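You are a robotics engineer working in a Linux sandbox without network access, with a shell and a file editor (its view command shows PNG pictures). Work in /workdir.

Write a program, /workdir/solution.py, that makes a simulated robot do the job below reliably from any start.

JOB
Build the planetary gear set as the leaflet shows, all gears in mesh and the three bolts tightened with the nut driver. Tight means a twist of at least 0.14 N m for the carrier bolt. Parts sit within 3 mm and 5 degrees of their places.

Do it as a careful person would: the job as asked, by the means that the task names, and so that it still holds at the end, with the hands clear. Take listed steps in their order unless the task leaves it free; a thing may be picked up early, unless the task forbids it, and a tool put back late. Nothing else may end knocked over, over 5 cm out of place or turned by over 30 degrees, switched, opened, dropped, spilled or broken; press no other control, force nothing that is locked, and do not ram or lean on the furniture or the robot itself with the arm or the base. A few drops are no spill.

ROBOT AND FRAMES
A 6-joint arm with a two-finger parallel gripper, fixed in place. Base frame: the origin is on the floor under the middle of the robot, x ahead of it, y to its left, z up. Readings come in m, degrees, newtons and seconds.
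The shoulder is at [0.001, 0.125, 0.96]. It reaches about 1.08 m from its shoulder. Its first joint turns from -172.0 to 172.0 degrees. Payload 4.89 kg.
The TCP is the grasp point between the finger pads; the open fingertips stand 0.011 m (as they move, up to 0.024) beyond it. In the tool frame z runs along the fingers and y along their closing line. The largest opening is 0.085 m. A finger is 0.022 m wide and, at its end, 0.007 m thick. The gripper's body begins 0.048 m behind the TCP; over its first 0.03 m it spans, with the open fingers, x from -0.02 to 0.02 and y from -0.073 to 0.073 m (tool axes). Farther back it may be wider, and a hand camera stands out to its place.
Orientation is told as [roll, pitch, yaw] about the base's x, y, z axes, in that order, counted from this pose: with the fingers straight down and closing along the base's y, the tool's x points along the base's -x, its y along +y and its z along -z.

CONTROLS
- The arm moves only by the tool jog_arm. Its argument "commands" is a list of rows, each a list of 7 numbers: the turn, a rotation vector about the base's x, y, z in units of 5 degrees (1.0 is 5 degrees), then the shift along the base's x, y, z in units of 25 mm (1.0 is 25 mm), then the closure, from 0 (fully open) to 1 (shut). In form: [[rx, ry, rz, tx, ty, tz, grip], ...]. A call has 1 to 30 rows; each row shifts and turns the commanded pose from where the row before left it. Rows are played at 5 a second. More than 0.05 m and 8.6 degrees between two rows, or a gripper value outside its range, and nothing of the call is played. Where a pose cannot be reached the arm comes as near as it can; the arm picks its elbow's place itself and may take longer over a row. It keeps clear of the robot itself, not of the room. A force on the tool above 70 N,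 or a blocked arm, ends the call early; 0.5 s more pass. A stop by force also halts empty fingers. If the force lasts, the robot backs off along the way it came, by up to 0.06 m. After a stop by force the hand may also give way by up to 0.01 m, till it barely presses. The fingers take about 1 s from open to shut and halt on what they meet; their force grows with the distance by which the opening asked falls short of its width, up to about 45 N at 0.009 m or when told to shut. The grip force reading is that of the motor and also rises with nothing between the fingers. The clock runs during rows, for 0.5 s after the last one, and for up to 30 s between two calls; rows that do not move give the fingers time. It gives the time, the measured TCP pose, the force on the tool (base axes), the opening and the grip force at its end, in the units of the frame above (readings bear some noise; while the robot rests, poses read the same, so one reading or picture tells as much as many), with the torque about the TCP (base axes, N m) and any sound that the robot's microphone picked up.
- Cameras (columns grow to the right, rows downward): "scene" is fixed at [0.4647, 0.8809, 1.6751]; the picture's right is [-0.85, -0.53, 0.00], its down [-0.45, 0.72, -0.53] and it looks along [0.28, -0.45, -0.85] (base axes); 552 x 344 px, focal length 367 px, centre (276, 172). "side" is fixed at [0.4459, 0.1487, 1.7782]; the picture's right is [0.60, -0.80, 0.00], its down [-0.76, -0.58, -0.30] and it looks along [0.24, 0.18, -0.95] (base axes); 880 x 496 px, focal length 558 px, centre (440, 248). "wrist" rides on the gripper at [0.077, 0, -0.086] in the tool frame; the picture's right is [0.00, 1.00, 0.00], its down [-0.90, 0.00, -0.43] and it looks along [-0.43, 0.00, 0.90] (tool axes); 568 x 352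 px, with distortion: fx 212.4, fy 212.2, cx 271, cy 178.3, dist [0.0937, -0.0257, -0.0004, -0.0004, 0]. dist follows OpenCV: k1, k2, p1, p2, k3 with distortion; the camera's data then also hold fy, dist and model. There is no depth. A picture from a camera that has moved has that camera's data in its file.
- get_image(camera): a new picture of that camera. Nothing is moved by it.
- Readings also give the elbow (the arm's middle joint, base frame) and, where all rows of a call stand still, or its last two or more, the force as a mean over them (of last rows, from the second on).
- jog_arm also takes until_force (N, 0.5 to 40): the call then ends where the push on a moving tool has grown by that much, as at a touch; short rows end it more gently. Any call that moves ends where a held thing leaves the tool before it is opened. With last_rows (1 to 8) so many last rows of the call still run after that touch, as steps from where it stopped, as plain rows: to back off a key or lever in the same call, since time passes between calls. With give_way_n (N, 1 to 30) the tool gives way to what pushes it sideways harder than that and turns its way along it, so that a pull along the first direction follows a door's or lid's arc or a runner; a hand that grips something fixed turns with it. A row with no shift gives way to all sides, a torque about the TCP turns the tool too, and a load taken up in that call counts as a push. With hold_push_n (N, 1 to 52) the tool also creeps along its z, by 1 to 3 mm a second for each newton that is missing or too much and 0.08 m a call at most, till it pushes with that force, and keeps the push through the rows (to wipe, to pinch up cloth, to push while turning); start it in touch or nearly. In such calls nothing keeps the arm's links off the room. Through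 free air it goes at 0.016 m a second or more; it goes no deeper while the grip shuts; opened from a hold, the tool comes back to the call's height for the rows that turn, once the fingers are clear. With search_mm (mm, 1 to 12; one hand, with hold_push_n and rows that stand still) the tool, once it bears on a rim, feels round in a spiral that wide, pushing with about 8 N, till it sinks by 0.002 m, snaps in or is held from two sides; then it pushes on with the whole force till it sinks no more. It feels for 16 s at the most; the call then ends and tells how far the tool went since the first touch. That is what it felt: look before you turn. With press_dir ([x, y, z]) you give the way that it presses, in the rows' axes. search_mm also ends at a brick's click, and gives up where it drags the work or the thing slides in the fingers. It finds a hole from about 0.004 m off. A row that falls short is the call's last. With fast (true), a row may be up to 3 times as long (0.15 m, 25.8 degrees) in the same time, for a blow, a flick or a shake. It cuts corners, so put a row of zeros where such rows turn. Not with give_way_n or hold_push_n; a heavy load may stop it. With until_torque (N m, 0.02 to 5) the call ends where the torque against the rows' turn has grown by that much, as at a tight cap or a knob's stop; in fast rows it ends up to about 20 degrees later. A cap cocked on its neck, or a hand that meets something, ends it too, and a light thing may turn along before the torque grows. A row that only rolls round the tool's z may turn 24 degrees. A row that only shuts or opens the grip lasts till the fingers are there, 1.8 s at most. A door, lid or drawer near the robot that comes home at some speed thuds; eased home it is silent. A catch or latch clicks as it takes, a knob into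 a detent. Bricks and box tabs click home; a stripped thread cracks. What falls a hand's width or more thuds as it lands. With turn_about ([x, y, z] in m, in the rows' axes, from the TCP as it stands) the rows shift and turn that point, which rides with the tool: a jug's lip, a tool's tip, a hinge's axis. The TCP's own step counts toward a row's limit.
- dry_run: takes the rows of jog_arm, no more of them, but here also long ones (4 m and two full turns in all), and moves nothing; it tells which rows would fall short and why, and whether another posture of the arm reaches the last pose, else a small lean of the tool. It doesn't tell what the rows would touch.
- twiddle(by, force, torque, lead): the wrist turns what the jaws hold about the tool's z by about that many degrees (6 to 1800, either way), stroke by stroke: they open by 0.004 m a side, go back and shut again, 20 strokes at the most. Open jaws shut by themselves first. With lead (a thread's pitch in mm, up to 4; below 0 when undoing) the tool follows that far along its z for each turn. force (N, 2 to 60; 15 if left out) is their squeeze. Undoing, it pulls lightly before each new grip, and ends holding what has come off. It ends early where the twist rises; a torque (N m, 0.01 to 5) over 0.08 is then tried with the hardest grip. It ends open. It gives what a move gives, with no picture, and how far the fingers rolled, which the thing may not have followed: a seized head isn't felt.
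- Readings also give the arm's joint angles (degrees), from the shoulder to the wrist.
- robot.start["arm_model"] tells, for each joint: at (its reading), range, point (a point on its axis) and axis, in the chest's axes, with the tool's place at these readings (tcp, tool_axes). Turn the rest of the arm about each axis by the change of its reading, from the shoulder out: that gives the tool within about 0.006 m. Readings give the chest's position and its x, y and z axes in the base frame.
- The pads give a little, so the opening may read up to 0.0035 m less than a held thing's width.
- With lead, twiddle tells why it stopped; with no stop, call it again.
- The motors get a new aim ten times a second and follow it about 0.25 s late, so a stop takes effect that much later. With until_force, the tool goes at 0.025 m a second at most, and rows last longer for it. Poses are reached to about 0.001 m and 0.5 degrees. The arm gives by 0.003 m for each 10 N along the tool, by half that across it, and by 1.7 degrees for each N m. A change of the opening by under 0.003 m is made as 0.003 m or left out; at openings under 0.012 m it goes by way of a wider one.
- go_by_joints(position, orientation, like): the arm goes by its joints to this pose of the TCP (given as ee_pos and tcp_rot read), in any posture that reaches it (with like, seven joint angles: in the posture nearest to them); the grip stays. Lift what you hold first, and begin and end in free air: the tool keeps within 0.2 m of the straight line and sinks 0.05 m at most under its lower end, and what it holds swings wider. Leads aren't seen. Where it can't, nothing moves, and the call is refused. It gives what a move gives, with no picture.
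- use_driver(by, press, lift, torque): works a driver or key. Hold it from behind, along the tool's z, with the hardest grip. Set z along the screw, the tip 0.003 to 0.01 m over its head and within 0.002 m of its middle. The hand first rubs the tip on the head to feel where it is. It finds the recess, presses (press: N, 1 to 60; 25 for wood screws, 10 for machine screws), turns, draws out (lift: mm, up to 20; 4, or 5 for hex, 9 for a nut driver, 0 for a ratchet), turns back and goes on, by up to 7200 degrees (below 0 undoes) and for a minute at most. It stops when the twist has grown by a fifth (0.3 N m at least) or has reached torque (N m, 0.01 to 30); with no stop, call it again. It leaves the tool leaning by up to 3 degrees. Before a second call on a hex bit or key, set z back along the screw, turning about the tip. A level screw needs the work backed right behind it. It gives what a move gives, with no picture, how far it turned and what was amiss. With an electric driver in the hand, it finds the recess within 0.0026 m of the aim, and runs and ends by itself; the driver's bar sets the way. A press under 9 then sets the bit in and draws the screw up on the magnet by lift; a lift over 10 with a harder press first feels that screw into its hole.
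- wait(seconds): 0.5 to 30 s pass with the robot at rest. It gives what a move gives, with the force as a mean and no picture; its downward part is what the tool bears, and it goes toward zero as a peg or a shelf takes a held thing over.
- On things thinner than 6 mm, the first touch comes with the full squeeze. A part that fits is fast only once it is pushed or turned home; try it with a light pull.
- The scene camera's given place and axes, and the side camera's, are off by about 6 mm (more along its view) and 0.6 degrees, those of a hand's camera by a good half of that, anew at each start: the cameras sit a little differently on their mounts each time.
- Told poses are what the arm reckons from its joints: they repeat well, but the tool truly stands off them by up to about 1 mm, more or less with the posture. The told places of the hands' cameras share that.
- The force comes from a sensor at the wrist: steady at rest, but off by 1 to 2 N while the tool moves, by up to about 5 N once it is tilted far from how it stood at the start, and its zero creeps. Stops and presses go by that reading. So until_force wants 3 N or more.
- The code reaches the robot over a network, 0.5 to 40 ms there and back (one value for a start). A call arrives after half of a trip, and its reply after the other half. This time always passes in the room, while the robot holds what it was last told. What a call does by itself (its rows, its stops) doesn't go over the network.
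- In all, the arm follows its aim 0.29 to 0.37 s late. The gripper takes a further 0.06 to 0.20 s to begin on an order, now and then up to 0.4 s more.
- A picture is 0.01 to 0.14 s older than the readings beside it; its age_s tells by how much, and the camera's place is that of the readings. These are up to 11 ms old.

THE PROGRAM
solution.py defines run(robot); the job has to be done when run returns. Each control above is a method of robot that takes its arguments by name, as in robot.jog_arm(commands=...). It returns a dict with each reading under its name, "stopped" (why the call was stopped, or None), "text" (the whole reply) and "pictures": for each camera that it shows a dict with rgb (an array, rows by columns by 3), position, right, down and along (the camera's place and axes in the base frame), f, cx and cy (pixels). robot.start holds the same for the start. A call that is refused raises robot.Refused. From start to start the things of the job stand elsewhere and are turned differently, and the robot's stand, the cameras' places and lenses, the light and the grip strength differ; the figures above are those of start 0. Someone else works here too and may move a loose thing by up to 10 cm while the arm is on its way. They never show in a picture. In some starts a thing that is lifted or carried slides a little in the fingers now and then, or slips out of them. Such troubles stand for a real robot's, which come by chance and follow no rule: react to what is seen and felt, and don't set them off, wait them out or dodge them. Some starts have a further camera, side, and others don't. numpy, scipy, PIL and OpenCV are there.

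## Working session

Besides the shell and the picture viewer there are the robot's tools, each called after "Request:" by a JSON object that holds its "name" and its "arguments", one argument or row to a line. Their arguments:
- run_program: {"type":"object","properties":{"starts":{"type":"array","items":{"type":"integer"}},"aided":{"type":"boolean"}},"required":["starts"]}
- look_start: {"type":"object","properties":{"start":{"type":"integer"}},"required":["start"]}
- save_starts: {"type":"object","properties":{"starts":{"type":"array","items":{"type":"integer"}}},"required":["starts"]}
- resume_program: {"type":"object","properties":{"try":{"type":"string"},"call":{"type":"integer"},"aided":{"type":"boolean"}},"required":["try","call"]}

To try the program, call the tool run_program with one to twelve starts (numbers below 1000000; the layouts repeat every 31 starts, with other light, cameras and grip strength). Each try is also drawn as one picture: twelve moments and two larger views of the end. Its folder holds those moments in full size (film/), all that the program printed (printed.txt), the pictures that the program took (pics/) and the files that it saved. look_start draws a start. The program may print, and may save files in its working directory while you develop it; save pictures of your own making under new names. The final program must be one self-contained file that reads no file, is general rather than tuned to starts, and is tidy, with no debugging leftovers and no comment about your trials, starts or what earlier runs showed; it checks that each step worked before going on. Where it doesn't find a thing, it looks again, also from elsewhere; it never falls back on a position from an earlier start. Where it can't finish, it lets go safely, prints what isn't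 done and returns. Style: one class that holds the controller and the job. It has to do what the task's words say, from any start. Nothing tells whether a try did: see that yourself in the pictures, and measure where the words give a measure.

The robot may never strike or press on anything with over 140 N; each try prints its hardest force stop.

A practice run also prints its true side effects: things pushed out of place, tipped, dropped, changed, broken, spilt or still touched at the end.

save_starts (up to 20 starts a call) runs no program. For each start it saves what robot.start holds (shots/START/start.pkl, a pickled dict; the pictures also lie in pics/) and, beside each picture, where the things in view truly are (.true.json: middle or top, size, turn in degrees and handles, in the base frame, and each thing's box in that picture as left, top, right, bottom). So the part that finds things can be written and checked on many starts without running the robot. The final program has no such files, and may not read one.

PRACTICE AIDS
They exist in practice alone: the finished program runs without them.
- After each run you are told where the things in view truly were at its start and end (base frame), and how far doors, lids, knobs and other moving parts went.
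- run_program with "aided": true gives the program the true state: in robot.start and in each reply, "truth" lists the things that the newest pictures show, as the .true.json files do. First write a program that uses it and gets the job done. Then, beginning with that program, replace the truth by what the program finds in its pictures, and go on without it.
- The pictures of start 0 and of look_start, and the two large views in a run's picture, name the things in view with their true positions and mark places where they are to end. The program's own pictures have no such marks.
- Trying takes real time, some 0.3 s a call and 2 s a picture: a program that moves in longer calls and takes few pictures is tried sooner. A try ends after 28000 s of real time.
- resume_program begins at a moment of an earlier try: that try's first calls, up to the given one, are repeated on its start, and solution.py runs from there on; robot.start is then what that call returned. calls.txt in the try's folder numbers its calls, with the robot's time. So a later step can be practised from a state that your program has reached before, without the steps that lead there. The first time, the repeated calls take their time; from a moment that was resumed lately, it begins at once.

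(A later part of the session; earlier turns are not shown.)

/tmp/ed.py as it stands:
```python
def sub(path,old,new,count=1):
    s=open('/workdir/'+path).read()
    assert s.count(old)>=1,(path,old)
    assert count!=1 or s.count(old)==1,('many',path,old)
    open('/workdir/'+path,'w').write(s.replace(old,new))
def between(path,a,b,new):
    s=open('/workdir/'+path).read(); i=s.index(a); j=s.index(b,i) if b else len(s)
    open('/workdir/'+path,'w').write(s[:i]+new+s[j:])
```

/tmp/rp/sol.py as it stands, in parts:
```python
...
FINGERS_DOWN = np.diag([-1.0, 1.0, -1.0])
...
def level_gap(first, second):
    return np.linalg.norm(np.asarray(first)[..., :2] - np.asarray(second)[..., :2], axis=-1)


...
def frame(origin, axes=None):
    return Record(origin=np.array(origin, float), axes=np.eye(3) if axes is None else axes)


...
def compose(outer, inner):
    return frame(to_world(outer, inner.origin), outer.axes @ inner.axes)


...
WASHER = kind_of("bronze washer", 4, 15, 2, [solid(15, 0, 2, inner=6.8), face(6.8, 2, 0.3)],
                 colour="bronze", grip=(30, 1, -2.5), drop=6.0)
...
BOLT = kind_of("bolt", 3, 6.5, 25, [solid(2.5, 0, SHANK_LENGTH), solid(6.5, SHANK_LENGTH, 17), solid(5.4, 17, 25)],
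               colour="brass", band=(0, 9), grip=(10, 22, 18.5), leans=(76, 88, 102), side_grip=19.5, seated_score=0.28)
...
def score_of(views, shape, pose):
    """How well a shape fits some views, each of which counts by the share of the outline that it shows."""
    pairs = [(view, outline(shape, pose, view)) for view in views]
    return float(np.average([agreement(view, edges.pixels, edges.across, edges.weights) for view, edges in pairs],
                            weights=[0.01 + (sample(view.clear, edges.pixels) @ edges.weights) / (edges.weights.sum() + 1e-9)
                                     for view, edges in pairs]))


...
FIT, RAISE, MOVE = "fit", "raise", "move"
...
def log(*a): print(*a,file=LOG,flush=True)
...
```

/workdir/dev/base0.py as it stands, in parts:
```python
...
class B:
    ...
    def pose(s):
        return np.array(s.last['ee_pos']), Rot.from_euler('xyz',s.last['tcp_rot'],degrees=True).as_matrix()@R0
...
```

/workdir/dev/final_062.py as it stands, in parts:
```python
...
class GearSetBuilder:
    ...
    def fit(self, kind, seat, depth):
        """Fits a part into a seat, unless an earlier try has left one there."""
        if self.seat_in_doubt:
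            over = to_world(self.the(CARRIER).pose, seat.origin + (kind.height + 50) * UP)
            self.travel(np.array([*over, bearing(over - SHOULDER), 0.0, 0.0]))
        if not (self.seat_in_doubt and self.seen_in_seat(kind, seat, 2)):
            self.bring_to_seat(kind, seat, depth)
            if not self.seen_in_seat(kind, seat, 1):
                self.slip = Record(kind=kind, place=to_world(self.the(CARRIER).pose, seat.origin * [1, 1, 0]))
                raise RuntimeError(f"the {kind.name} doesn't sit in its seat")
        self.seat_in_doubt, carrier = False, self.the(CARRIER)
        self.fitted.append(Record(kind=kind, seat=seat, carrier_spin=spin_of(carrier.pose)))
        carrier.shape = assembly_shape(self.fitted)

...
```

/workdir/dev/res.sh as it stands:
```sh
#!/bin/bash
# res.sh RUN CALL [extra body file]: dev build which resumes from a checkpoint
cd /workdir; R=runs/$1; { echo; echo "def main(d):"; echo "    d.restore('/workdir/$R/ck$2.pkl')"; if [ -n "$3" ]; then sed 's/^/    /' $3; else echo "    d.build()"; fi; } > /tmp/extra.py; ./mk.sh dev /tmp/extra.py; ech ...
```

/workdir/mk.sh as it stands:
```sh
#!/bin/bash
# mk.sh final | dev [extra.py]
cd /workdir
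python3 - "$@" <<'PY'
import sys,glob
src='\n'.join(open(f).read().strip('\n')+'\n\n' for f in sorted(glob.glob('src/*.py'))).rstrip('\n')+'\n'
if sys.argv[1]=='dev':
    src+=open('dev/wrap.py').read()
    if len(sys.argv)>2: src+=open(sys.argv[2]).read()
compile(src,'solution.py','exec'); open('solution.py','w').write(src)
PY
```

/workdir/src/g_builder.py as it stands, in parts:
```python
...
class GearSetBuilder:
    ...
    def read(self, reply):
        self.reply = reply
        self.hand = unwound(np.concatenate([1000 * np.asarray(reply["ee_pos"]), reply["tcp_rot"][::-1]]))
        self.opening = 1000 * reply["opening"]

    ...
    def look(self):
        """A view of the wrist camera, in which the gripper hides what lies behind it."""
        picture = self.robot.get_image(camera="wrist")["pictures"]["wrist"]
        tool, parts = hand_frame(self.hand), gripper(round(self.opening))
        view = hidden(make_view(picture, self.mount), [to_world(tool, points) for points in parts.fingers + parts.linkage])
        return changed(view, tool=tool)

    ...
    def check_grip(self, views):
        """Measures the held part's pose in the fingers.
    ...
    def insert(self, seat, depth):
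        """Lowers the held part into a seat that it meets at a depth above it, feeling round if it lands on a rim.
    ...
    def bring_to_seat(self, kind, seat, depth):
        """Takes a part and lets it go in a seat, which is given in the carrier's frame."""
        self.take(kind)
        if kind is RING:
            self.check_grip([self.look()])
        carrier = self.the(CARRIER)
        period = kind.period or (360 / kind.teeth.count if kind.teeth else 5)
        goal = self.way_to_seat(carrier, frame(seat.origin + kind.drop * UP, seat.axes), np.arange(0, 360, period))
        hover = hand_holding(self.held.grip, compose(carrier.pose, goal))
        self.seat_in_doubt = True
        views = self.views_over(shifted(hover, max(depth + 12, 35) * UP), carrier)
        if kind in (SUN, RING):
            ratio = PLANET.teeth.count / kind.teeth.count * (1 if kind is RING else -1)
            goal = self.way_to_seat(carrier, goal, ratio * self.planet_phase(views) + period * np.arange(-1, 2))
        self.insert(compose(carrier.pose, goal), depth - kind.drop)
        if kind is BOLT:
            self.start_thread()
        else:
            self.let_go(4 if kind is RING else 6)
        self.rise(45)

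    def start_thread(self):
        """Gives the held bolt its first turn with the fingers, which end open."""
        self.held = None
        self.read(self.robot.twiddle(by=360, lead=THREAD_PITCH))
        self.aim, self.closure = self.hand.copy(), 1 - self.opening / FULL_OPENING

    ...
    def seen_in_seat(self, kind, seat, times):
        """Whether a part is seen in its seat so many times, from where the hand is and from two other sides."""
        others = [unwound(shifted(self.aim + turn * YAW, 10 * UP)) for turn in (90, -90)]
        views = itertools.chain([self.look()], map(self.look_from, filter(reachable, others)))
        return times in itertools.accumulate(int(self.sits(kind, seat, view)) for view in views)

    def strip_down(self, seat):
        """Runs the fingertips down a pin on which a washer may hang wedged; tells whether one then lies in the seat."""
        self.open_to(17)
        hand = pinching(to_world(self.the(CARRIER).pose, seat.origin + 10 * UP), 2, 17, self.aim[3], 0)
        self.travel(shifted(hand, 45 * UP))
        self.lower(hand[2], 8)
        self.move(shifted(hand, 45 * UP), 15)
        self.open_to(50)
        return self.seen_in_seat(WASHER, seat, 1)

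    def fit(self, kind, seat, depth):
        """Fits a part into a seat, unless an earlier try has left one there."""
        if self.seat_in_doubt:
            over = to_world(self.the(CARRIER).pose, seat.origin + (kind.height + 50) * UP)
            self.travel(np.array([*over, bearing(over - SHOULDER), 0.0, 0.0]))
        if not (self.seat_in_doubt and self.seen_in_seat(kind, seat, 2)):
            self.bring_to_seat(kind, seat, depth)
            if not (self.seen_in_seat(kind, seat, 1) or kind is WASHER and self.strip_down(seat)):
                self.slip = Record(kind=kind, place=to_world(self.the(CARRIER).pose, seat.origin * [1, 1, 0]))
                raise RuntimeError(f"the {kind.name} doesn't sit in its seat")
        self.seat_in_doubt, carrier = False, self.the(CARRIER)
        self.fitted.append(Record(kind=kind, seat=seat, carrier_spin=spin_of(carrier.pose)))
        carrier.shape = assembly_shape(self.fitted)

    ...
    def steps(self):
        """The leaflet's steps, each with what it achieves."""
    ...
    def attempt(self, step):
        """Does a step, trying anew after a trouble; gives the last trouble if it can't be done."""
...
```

```bash
cd /workdir && python3 - <<'E'
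import sys,re; sys.path.insert(0,'dev')
from ed import *
p='src/g_builder.py'; s=open(p).read()
a=s.index('    def strip_down'); b=s.index('    def fit(self'); s=s[:a]+s[b:]
s=s.replace("if not (self.seen_in_seat(kind, seat, 1) or kind is WASHER and self.strip_down(seat)):","if not self.seen_in_seat(kind, seat, 1):")
open(p,'w').write(s)
sub(p,"""        if kind is BOLT:
            self.start_thread()
""","""        if kind is WASHER and not self.holds_level():
            raise RuntimeError("the washer has caught on its pin")
        if kind is BOLT:
            self.start_thread()
""")
sub(p,"""    def start_thread(self):
""",'''    def holds_level(self):
        """Whether the held part is seen to lie level in the fingers still."""
        view = self.look()
        self.check_grip([view])
        return score_of([view], self.held.kind.shape, compose(view.tool, self.held.grip)) > 0.45

    def start_thread(self):
''')
E
cat > /tmp/body2.py <<'E'
d.closure=1.0; d.held=Record(kind=WASHER,grip=frame(np.array([-4.,0,19.5]),FINGERS_DOWN),width=29.3,purpose=FIT,release_pitch=0,seen=True)
d.things=[t for t in d.things if not (t.kind is WASHER and level_gap(t.pose.origin,np.array([687,-328,0]))<10)]
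print(d.holds_level()); d.seat_in_doubt=True
d.attempt(d.recover); d.done-=1
d.attempt(d.steps()[0][1]); d.attempt(d.steps()[0][1])
E
dev/res.sh 063_start502 92 /tmp/body2.py
```

```text
runs/063_start502
```

Request:
{"name": "resume_program", "arguments": {
  "try": "runs/062_start502",
  "call": 134,
  "aided": true
}}

```text
start 502: the program ran to its end; ended at 537 s after 128 calls; force stops 0; side effects: none; picture: runs/067_start502/film.png
truly, at the start (base frame, m): planet carrier middle [0.573, -0.591, 0.757], turned 38.0 degrees; bronze thrust washer middle [0.721, -0.294, 0.759], turned -135.0 degrees; bronze thrust washer middle [0.687, -0.328, 0.759], turned -135.0 degrees; bronze thrust washer middle [0.654, -0.362, 0.759], turned -135.0 degrees; bronze thrust washer middle [0.62, -0.396, 0.759], turned -135.0 degrees; needle bearing middle [0.738, -0.463, 0.749], turned 11.0 degrees; planet gear middle [0.31, -0.538, 0.749], turned 45.0 degrees; needle bearing middle [0.593, -0.226, 0.749], turned 150.0 degrees; planet gear middle [0.509, -0.4, 0.749], turned -175.0 degrees; needle bearing middle [0.701, -0.444, 0.749], turned -140.0 degrees; planet gear middle [0.141, -0.713, 0.749], turned -139.0 degrees; sun gear middle [0.417, -0.531, 0.768], turned -52.0 degrees; ring gear middle [0.429, -0.72, 0.756], turned -22.0 degrees; carrier plate middle [0.882, -0.442, 0.75], turned 146.0 degrees; thrust bearing middle [0.304, -0.629, 0.745], turned 154.0 degrees; carrier bolt middle [0.653, -0.5, 0.747], turned -121.0 degrees
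truly, at the end (base frame, m): planet carrier middle [0.573, -0.591, 0.757], turned 38.0 degrees; bronze thrust washer middle [0.578, -0.632, 0.751], turned 173.0 degrees; bronze thrust washer middle [0.534, -0.576, 0.751], turned 174.0 degrees; bronze thrust washer middle [0.605, -0.565, 0.751], turned -25.0 degrees; bronze thrust washer middle [0.573, -0.59, 0.751], turned -87.0 degrees; needle bearing middle [0.738, -0.463, 0.749], turned 11.0 degrees; planet gear middle [0.31, -0.538, 0.749], turned 45.0 degrees; needle bearing middle [0.593, -0.226, 0.749], turned 150.0 degrees; planet gear middle [0.509, -0.4, 0.749], turned -175.0 degrees; needle bearing middle [0.701, -0.444, 0.749], turned -140.0 degrees; planet gear middle [0.141, -0.713, 0.749], turned -139.0 degrees; sun gear middle [0.417, -0.531, 0.768], turned -52.0 degrees; ring gear middle [0.429, -0.72, 0.756], turned -22.0 degrees; carrier plate middle [0.882, -0.442, 0.75], turned 146.0 degrees; thrust bearing middle [0.304, -0.629, 0.745], turned 154.0 degrees; carrier bolt middle [0.653, -0.5, 0.747], turned -121.0 degrees
False
```

```bash
cd /workdir && grep -v "^   #\|STOCK" runs/067_start502/log.txt | cut -c1-200
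```

```text
GRIP #93 bronze washer [-3.81  0.22 23.  ] change [0.19 0.22 3.5 ] [0. 0. 0.] score 0.39 TRUE d=[ 3.03 -3.37 -9.97] tilt 30 
CK 130
SITS #132 bronze washer False -0.03 gap 0.3 
SITS #134 bronze washer False 0.05 gap 0.6 
SITS #136 bronze washer False 0.01 gap 0.2 
CONFIRM #136 bronze washer 2 TRUE d=[-38.2   15.77  -0.38] tilt 0  real 96s
MEASURE #141 bronze washer 0.93 [ 497.28 -487.56  740.46] moved [ 0.13  0.16 -0.66] lean 0.0 spin 0.0 TRUE d=[ 0.28  0.44 -0.54] tilt 0 
PICK #141 bronze washer fit cost 0.2 [ 497.28 -487.56  763.    -60.      0.      0.  ] 42
GRIP #158 bronze washer [-0.09  0.08 23.84] change [-0.52  0.08  0.  ] [0. 0. 0.] score 0.89 TRUE d=[-0.1   0.54 -0.04] tilt 0 
MEASURE #158 carrier 0.78 [ 572.88 -590.87  756.96] moved [-0.1  -0.02 -0.16] lean 0.0 spin 37.8 TRUE d=[-0.12  0.13 -0.04] tilt 0 dyaw -0.2
INSERT #161 bronze washer lowerings 1 
TROUBLE #161 RuntimeError('the bronze washer slipped out of the fingers') in ['fit', 'bring_to_seat', 'insert', 'insert', 'lower', 'play']
TRUTH [('t carrier', [573, -592, 757], 0), ('st washer', [721, -294, 759], 0), ('st washer', [535, -576, 751], 0), ('st washer', [605, -566, 751], 0), ('st washer', [573, -591, 751], 0), ('e bearing',
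SITS #197 bronze washer True 0.93 gap 0.6 
SITS #199 bronze washer True 0.88 gap 0.4 
CONFIRM #199 bronze washer 2 TRUE d=[-1.19 -0.16 -0.26] tilt 0  real 210s
CK 199
MEASURE #204 bronze washer 0.86 [ 721.13 -293.58  758.46] moved [ 0.09  0.38 -0.3 ] lean 0.0 spin 0.0 TRUE d=[ 0.13  0.42 -0.54] tilt 0 
PICK #204 bronze washer fit cost 1.2 [ 721.13 -293.58  778.19  -12.      0.      0.  ] 42
GRIP #213 bronze washer [-2.25 -0.1  21.84] change [-1.54 -0.1   0.  ] [0. 0. 0.] score 0.95 TRUE d=[ 0.79 -1.79 -1.35] tilt 2 
MEASURE #213 carrier 0.78 [ 572.67 -591.21  756.96] moved [ 0.57  0.28 -0.28] lean 0.0 spin 38.3 TRUE d=[-0.33  0.79 -0.04] tilt 0 dyaw 0.3
INSERT #215 bronze washer lowerings 1 left 0.2
GRIP #216 bronze washer [-2.21  0.27 21.84] change [0.04 0.37 0.  ] [0. 0. 0.] score 0.60 TRUE d=[ 1.17 -1.31 -1.35] tilt 3 
SITS #219 bronze washer True 0.94 gap 1.3 
CONFIRM #219 bronze washer 3 TRUE d=[ 0.42  0.55 -0.54] tilt 0  real 238s
CK 219
END real 238s cpu 89s mem 393
```

```bash
cd /workdir && cat > /tmp/extra.py <<'E'

def main(d):
    f=d.holds_level
    d.holds_level=lambda: (log('LEVEL #%d'%(d.robot.n+1),list(d.held.grip.origin)),f(),True)[2]
    for i in range(5): d.attempt(d.steps()[0][1])
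E
./mk.sh dev /tmp/extra.py
```

```text
(no output)
```

Request:
{"name": "run_program", "arguments": {
  "starts": [226,419,225,356,508,509,510],
  "aided": true
}}

```text
start 226: the program ran to its end; ended at 114 s after 46 calls; force stops 0; side effects: none; picture: runs/068_start226/film.png
truly, at the start (base frame, m): planet carrier middle [0.705, 0.354, 0.757], turned 15.0 degrees; bronze thrust washer middle [0.679, 0.65, 0.759], turned -87.0 degrees; bronze thrust washer middle [0.681, 0.602, 0.759], turned -87.0 degrees; bronze thrust washer middle [0.683, 0.554, 0.759], turned -87.0 degrees; bronze thrust washer middle [0.685, 0.506, 0.759], turned -87.0 degrees; needle bearing middle [0.583, 0.425, 0.749], turned -148.0 degrees; planet gear middle [0.55, 0.335, 0.749], turned 23.0 degrees; needle bearing middle [0.54, 0.477, 0.749], turned 147.0 degrees; planet gear middle [0.621, 0.15, 0.749], turned -1.0 degrees; needle bearing middle [0.569, 0.526, 0.749], turned 124.0 degrees; planet gear middle [0.638, -0.13, 0.749], turned 163.0 degrees; sun gear middle [0.85, 0.503, 0.768], turned -97.0 degrees; ring gear middle [0.739, 0.107, 0.756], turned 92.0 degrees; carrier plate middle [0.858, 0.657, 0.75], turned 83.0 degrees; thrust bearing middle [0.566, 0.232, 0.745], turned 157.0 degrees; carrier bolt middle [0.537, 0.425, 0.747], turned 119.0 degrees
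truly, at the end (base frame, m): planet carrier middle [0.705, 0.354, 0.757], turned 15.0 degrees; bronze thrust washer middle [0.679, 0.65, 0.759], turned -87.0 degrees; bronze thrust washer middle [0.681, 0.602, 0.759], turned -87.0 degrees; bronze thrust washer middle [0.683, 0.554, 0.759], turned -87.0 degrees; bronze thrust washer middle [0.685, 0.506, 0.759], turned -87.0 degrees; needle bearing middle [0.583, 0.425, 0.749], turned -148.0 degrees; planet gear middle [0.55, 0.335, 0.749], turned 23.0 degrees; needle bearing middle [0.54, 0.477, 0.749], turned 147.0 degrees; planet gear middle [0.621, 0.15, 0.749], turned -1.0 degrees; needle bearing middle [0.569, 0.526, 0.749], turned 124.0 degrees; planet gear middle [0.638, -0.13, 0.749], turned 163.0 degrees; sun gear middle [0.85, 0.503, 0.768], turned -97.0 degrees; ring gear middle [0.739, 0.107, 0.756], turned 92.0 degrees; carrier plate middle [0.858, 0.657, 0.75], turned 83.0 degrees; thrust bearing middle [0.566, 0.232, 0.745], turned 157.0 degrees; carrier bolt middle [0.537, 0.425, 0.747], turned 119.0 degrees
empt
    if not r: s.done+=1; s.checkpoint()
                         ~~~~~~~~~~~~^^
  File "solution.py", line 1993, in checkpoint
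    pickle.dump(st,open('ck%d.pkl'%s.robot.n,'wb'))
    ~~~~~~~~~~~^^^^^^^^^^^^^^^^^^^^^^^^^^^^^^^^^^^^
AttributeError: Can't get local object 'main.<locals>.<lambda>'

start 419: the program ran to its end; ended at 106 s after 43 calls; force stops 0; side effects: none; picture: runs/068_start419/film.png
truly, at the start (base frame, m): planet carrier middle [0.671, 0.39, 0.757], turned -129.0 degrees; bronze thrust washer middle [0.573, 0.721, 0.759], turned -100.0 degrees; bronze thrust washer middle [0.565, 0.674, 0.759], turned -100.0 degrees; bronze thrust washer middle [0.556, 0.626, 0.759], turned -100.0 degrees; bronze thrust washer middle [0.548, 0.579, 0.759], turned -100.0 degrees; needle bearing middle [0.432, 0.57, 0.749], turned 168.0 degrees; planet gear middle [0.499, 0.292, 0.749], turned -89.0 degrees; needle bearing middle [0.479, 0.416, 0.749], turned 99.0 degrees; planet gear middle [0.427, 0.2, 0.749], turned 166.0 degrees; needle bearing middle [0.54, 0.476, 0.749], turned 77.0 degrees; planet gear middle [0.448, 0.098, 0.749], turned 26.0 degrees; sun gear middle [0.774, 0.568, 0.768], turned 111.0 degrees; ring gear middle [0.727, 0.177, 0.756], turned 9.0 degrees; carrier plate middle [0.713, 0.688, 0.75], turned -8.0 degrees; thrust bearing middle [0.549, 0.155, 0.745], turned 38.0 degrees; carrier bolt middle [0.47, 0.503, 0.746], turned -130.0 degrees
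truly, at the end (base frame, m): planet carrier middle [0.671, 0.39, 0.757], turned -129.0 degrees; bronze thrust washer middle [0.573, 0.721, 0.759], turned -100.0 degrees; bronze thrust washer middle [0.565, 0.674, 0.759], turned -100.0 degrees; bronze thrust washer middle [0.556, 0.626, 0.759], turned -100.0 degrees; bronze thrust washer middle [0.548, 0.579, 0.759], turned -100.0 degrees; needle bearing middle [0.432, 0.57, 0.749], turned 168.0 degrees; planet gear middle [0.499, 0.292, 0.749], turned -89.0 degrees; needle bearing middle [0.479, 0.416, 0.749], turned 99.0 degrees; planet gear middle [0.427, 0.2, 0.749], turned 166.0 degrees; needle bearing middle [0.54, 0.476, 0.749], turned 77.0 degrees; planet gear middle [0.448, 0.098, 0.749], turned 26.0 degrees; sun gear middle [0.774, 0.568, 0.768], turned 111.0 degrees; ring gear middle [0.727, 0.177, 0.756], turned 9.0 degrees; carrier plate middle [0.713, 0.688, 0.75], turned -8.0 degrees; thrust bearing middle [0.549, 0.155, 0.745], turned 38.0 degrees; carrier bolt middle [0.47, 0.503, 0.746], turned -130.0 degrees
empt
    if not r: s.done+=1; s.checkpoint()
                         ~~~~~~~~~~~~^^
  File "solution.py", line 1993, in checkpoint
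    pickle.dump(st,open('ck%d.pkl'%s.robot.n,'wb'))
    ~~~~~~~~~~~^^^^^^^^^^^^^^^^^^^^^^^^^^^^^^^^^^^^
AttributeError: Can't get local object 'main.<locals>.<lambda>'

start 225: the program ran to its end; ended at 114 s after 46 calls; force stops 0; side effects: none; picture: runs/068_start225/film.png
truly, at the start (base frame, m): planet carrier middle [0.751, 0.272, 0.757], turned -116.0 degrees; bronze thrust washer middle [0.621, 0.574, 0.759], turned -104.0 degrees; bronze thrust washer middle [0.609, 0.528, 0.759], turned -104.0 degrees; bronze thrust washer middle [0.597, 0.481, 0.759], turned -104.0 degrees; bronze thrust washer middle [0.585, 0.435, 0.759], turned -104.0 degrees; needle bearing middle [0.476, 0.594, 0.749], turned 169.0 degrees; planet gear middle [0.493, 0.067, 0.749], turned -158.0 degrees; needle bearing middle [0.572, 0.262, 0.749], turned -132.0 degrees; planet gear middle [0.576, 0.203, 0.749], turned 72.0 degrees; needle bearing middle [0.469, 0.36, 0.749], turned 0.0 degrees; planet gear middle [0.725, -0.148, 0.749], turned 155.0 degrees; sun gear middle [0.7, 0.517, 0.768], turned 94.0 degrees; ring gear middle [0.629, 0.045, 0.756], turned 84.0 degrees; carrier plate middle [0.749, 0.682, 0.75], turned 132.0 degrees; thrust bearing middle [0.555, -0.115, 0.745], turned 17.0 degrees; carrier bolt middle [0.54, 0.311, 0.747], turned 61.0 degrees
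truly, at the end (base frame, m): planet carrier middle [0.751, 0.272, 0.757], turned -116.0 degrees; bronze thrust washer middle [0.621, 0.574, 0.759], turned -104.0 degrees; bronze thrust washer middle [0.609, 0.528, 0.759], turned -104.0 degrees; bronze thrust washer middle [0.597, 0.481, 0.759], turned -104.0 degrees; bronze thrust washer middle [0.585, 0.435, 0.759], turned -104.0 degrees; needle bearing middle [0.476, 0.594, 0.749], turned 169.0 degrees; planet gear middle [0.493, 0.067, 0.749], turned -158.0 degrees; needle bearing middle [0.572, 0.262, 0.749], turned -132.0 degrees; planet gear middle [0.576, 0.203, 0.749], turned 72.0 degrees; needle bearing middle [0.469, 0.36, 0.749], turned 0.0 degrees; planet gear middle [0.725, -0.148, 0.749], turned 155.0 degrees; sun gear middle [0.7, 0.517, 0.768], turned 94.0 degrees; ring gear middle [0.629, 0.045, 0.756], turned 84.0 degrees; carrier plate middle [0.749, 0.682, 0.75], turned 132.0 degrees; thrust bearing middle [0.555, -0.115, 0.745], turned 17.0 degrees; carrier bolt middle [0.54, 0.311, 0.747], turned 61.0 degrees
empt
    if not r: s.done+=1; s.checkpoint()
                         ~~~~~~~~~~~~^^
  File "solution.py", line 1993, in checkpoint
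    pickle.dump(st,open('ck%d.pkl'%s.robot.n,'wb'))
    ~~~~~~~~~~~^^^^^^^^^^^^^^^^^^^^^^^^^^^^^^^^^^^^
AttributeError: Can't get local object 'main.<locals>.<lambda>'

start 356: the program ran to its end; ended at 123 s after 50 calls; force stops 0; side effects: none; picture: runs/068_start356/film.png
truly, at the start (base frame, m): planet carrier middle [0.606, 0.268, 0.757], turned 177.0 degrees; bronze thrust washer middle [0.569, 0.565, 0.759], turned -89.0 degrees; bronze thrust washer middle [0.57, 0.517, 0.759], turned -89.0 degrees; bronze thrust washer middle [0.57, 0.469, 0.759], turned -89.0 degrees; bronze thrust washer middle [0.571, 0.421, 0.759], turned -89.0 degrees; needle bearing middle [0.431, 0.551, 0.749], turned -153.0 degrees; planet gear middle [0.485, 0.326, 0.749], turned 76.0 degrees; needle bearing middle [0.783, 0.407, 0.749], turned -36.0 degrees; planet gear middle [0.585, -0.189, 0.749], turned -129.0 degrees; needle bearing middle [0.42, 0.428, 0.749], turned 37.0 degrees; planet gear middle [0.525, -0.12, 0.749], turned -176.0 degrees; sun gear middle [0.665, 0.404, 0.768], turned -53.0 degrees; ring gear middle [0.645, 0.077, 0.756], turned -54.0 degrees; carrier plate middle [0.799, 0.581, 0.75], turned 84.0 degrees; thrust bearing middle [0.479, -0.002, 0.745], turned -140.0 degrees; carrier bolt middle [0.473, 0.143, 0.747], turned 28.0 degrees
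truly, at the end (base frame, m): planet carrier middle [0.606, 0.268, 0.757], turned 177.0 degrees; bronze thrust washer middle [0.569, 0.565, 0.759], turned -89.0 degrees; bronze thrust washer middle [0.57, 0.517, 0.759], turned -89.0 degrees; bronze thrust washer middle [0.57, 0.469, 0.759], turned -89.0 degrees; bronze thrust washer middle [0.571, 0.421, 0.759], turned -89.0 degrees; needle bearing middle [0.431, 0.551, 0.749], turned -153.0 degrees; planet gear middle [0.485, 0.326, 0.749], turned 76.0 degrees; needle bearing middle [0.783, 0.407, 0.749], turned -36.0 degrees; planet gear middle [0.585, -0.189, 0.749], turned -129.0 degrees; needle bearing middle [0.42, 0.428, 0.749], turned 37.0 degrees; planet gear middle [0.525, -0.12, 0.749], turned -176.0 degrees; sun gear middle [0.665, 0.404, 0.768], turned -53.0 degrees; ring gear middle [0.645, 0.077, 0.756], turned -54.0 degrees; carrier plate middle [0.799, 0.581, 0.75], turned 84.0 degrees; thrust bearing middle [0.479, -0.002, 0.745], turned -140.0 degrees; carrier bolt middle [0.473, 0.143, 0.747], turned 28.0 degrees
empt
    if not r: s.done+=1; s.checkpoint()
                         ~~~~~~~~~~~~^^
  File "solution.py", line 1993, in checkpoint
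    pickle.dump(st,open('ck%d.pkl'%s.robot.n,'wb'))
    ~~~~~~~~~~~^^^^^^^^^^^^^^^^^^^^^^^^^^^^^^^^^^^^
AttributeError: Can't get local object 'main.<locals>.<lambda>'

start 508: the program ran to its end; ended at 114 s after 46 calls; force stops 0; side effects: none; picture: runs/068_start508/film.png
truly, at the start (base frame, m): planet carrier middle [0.608, 0.335, 0.757], turned -178.0 degrees; bronze thrust washer middle [0.649, 0.607, 0.759], turned -124.0 degrees; bronze thrust washer middle [0.622, 0.568, 0.759], turned -124.0 degrees; bronze thrust washer middle [0.595, 0.528, 0.759], turned -124.0 degrees; bronze thrust washer middle [0.568, 0.488, 0.759], turned -124.0 degrees; needle bearing middle [0.747, 0.56, 0.749], turned -50.0 degrees; planet gear middle [0.542, -0.029, 0.749], turned -162.0 degrees; needle bearing middle [0.473, 0.376, 0.749], turned 76.0 degrees; planet gear middle [0.469, 0.143, 0.749], turned -174.0 degrees; needle bearing middle [0.699, 0.767, 0.749], turned 51.0 degrees; planet gear middle [0.493, 0.257, 0.749], turned 1.0 degrees; sun gear middle [0.775, 0.373, 0.768], turned -107.0 degrees; ring gear middle [0.619, 0.117, 0.756], turned -108.0 degrees; carrier plate middle [0.797, 0.665, 0.75], turned 32.0 degrees; thrust bearing middle [0.594, -0.092, 0.745], turned 180.0 degrees; carrier bolt middle [0.714, 0.354, 0.747], turned -27.0 degrees
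truly, at the end (base frame, m): planet carrier middle [0.608, 0.335, 0.757], turned -178.0 degrees; bronze thrust washer middle [0.649, 0.607, 0.759], turned -124.0 degrees; bronze thrust washer middle [0.622, 0.568, 0.759], turned -124.0 degrees; bronze thrust washer middle [0.595, 0.528, 0.759], turned -124.0 degrees; bronze thrust washer middle [0.568, 0.488, 0.759], turned -124.0 degrees; needle bearing middle [0.747, 0.56, 0.749], turned -50.0 degrees; planet gear middle [0.542, -0.029, 0.749], turned -162.0 degrees; needle bearing middle [0.473, 0.376, 0.749], turned 76.0 degrees; planet gear middle [0.469, 0.143, 0.749], turned -174.0 degrees; needle bearing middle [0.699, 0.767, 0.749], turned 51.0 degrees; planet gear middle [0.493, 0.257, 0.749], turned 1.0 degrees; sun gear middle [0.775, 0.373, 0.768], turned -107.0 degrees; ring gear middle [0.619, 0.117, 0.756], turned -108.0 degrees; carrier plate middle [0.797, 0.665, 0.75], turned 32.0 degrees; thrust bearing middle [0.594, -0.092, 0.745], turned 180.0 degrees; carrier bolt middle [0.714, 0.354, 0.747], turned -27.0 degrees
empt
    if not r: s.done+=1; s.checkpoint()
                         ~~~~~~~~~~~~^^
  File "solution.py", line 1993, in checkpoint
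    pickle.dump(st,open('ck%d.pkl'%s.robot.n,'wb'))
    ~~~~~~~~~~~^^^^^^^^^^^^^^^^^^^^^^^^^^^^^^^^^^^^
AttributeError: Can't get local object 'main.<locals>.<lambda>'

start 509: the program ran to its end; ended at 99 s after 43 calls; force stops 0; side effects: none; picture: runs/068_start509/film.png
truly, at the start (base frame, m): planet carrier middle [0.848, 0.143, 0.757], turned -169.0 degrees; bronze thrust washer middle [0.71, 0.409, 0.759], turned -88.0 degrees; bronze thrust washer middle [0.712, 0.361, 0.759], turned -88.0 degrees; bronze thrust washer middle [0.713, 0.313, 0.759], turned -88.0 degrees; bronze thrust washer middle [0.715, 0.265, 0.759], turned -88.0 degrees; needle bearing middle [0.814, 0.404, 0.749], turned -49.0 degrees; planet gear middle [0.658, 0.002, 0.749], turned -101.0 degrees; needle bearing middle [0.574, 0.236, 0.749], turned 113.0 degrees; planet gear middle [0.603, -0.126, 0.749], turned -137.0 degrees; needle bearing middle [0.589, 0.289, 0.749], turned -43.0 degrees; planet gear middle [0.626, -0.34, 0.749], turned 8.0 degrees; sun gear middle [0.766, -0.013, 0.768], turned 55.0 degrees; ring gear middle [0.833, -0.148, 0.756], turned -85.0 degrees; carrier plate middle [0.9, 0.306, 0.75], turned -80.0 degrees; thrust bearing middle [0.731, -0.298, 0.745], turned -112.0 degrees; carrier bolt middle [0.872, 0.401, 0.747], turned 33.0 degrees
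truly, at the end (base frame, m): planet carrier middle [0.848, 0.143, 0.757], turned -169.0 degrees; bronze thrust washer middle [0.71, 0.409, 0.759], turned -88.0 degrees; bronze thrust washer middle [0.712, 0.361, 0.759], turned -88.0 degrees; bronze thrust washer middle [0.713, 0.313, 0.759], turned -88.0 degrees; bronze thrust washer middle [0.715, 0.265, 0.759], turned -88.0 degrees; needle bearing middle [0.814, 0.404, 0.749], turned -49.0 degrees; planet gear middle [0.658, 0.002, 0.749], turned -101.0 degrees; needle bearing middle [0.574, 0.236, 0.749], turned 113.0 degrees; planet gear middle [0.603, -0.126, 0.749], turned -137.0 degrees; needle bearing middle [0.589, 0.289, 0.749], turned -43.0 degrees; planet gear middle [0.626, -0.34, 0.749], turned 8.0 degrees; sun gear middle [0.766, -0.013, 0.768], turned 55.0 degrees; ring gear middle [0.833, -0.148, 0.756], turned -85.0 degrees; carrier plate middle [0.9, 0.306, 0.75], turned -80.0 degrees; thrust bearing middle [0.731, -0.298, 0.745], turned -112.0 degrees; carrier bolt middle [0.872, 0.401, 0.747], turned 33.0 degrees
empt
    if not r: s.done+=1; s.checkpoint()
                         ~~~~~~~~~~~~^^
  File "solution.py", line 1993, in checkpoint
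    pickle.dump(st,open('ck%d.pkl'%s.robot.n,'wb'))
    ~~~~~~~~~~~^^^^^^^^^^^^^^^^^^^^^^^^^^^^^^^^^^^^
AttributeError: Can't get local object 'main.<locals>.<lambda>'

start 510: the program ran to its end; ended at 93 s after 39 calls; force stops 0; side effects: none; picture: runs/068_start510/film.png
truly, at the start (base frame, m): planet carrier middle [0.674, 0.384, 0.757], turned -2.0 degrees; bronze thrust washer middle [0.618, 0.702, 0.759], turned -90.0 degrees; bronze thrust washer middle [0.618, 0.654, 0.759], turned -90.0 degrees; bronze thrust washer middle [0.618, 0.606, 0.759], turned -90.0 degrees; bronze thrust washer middle [0.618, 0.558, 0.759], turned -90.0 degrees; needle bearing middle [0.551, 0.485, 0.749], turned -81.0 degrees; planet gear middle [0.558, 0.1, 0.749], turned 14.0 degrees; needle bearing middle [0.746, 0.535, 0.749], turned 158.0 degrees; planet gear middle [0.549, -0.013, 0.749], turned -135.0 degrees; needle bearing middle [0.48, 0.585, 0.749], turned -36.0 degrees; planet gear middle [0.517, 0.312, 0.749], turned 3.0 degrees; sun gear middle [0.525, 0.8, 0.768], turned -155.0 degrees; ring gear middle [0.699, 0.175, 0.756], turned -76.0 degrees; carrier plate middle [0.729, 0.725, 0.75], turned 163.0 degrees; thrust bearing middle [0.55, 0.232, 0.745], turned 161.0 degrees; carrier bolt middle [0.51, 0.573, 0.746], turned 4.0 degrees
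truly, at the end (base frame, m): planet carrier middle [0.674, 0.384, 0.757], turned -2.0 degrees; bronze thrust washer middle [0.618, 0.702, 0.759], turned -90.0 degrees; bronze thrust washer middle [0.618, 0.654, 0.759], turned -90.0 degrees; bronze thrust washer middle [0.618, 0.606, 0.759], turned -90.0 degrees; bronze thrust washer middle [0.618, 0.558, 0.759], turned -90.0 degrees; needle bearing middle [0.551, 0.485, 0.749], turned -81.0 degrees; planet gear middle [0.558, 0.1, 0.749], turned 14.0 degrees; needle bearing middle [0.746, 0.535, 0.749], turned 158.0 degrees; planet gear middle [0.549, -0.013, 0.749], turned -135.0 degrees; needle bearing middle [0.48, 0.585, 0.749], turned -36.0 degrees; planet gear middle [0.517, 0.312, 0.749], turned 3.0 degrees; sun gear middle [0.525, 0.8, 0.768], turned -155.0 degrees; ring gear middle [0.699, 0.175, 0.756], turned -76.0 degrees; carrier plate middle [0.729, 0.725, 0.75], turned 163.0 degrees; thrust bearing middle [0.55, 0.232, 0.745], turned 161.0 degrees; carrier bolt middle [0.51, 0.573, 0.746], turned 4.0 degrees
empt
    if not r: s.done+=1; s.checkpoint()
                         ~~~~~~~~~~~~^^
  File "solution.py", line 1993, in checkpoint
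    pickle.dump(st,open('ck%d.pkl'%s.robot.n,'wb'))
    ~~~~~~~~~~~^^^^^^^^^^^^^^^^^^^^^^^^^^^^^^^^^^^^
AttributeError: Can't get local object 'main.<locals>.<lambda>'
```

```bash
cd /workdir && rm -rf runs/068_* runs/032_*/pics runs/036_*/pics && ./mk.sh dev && df -h . | tail -1
```

```text
/dev/vda        252G   13G   70G  15% /
```

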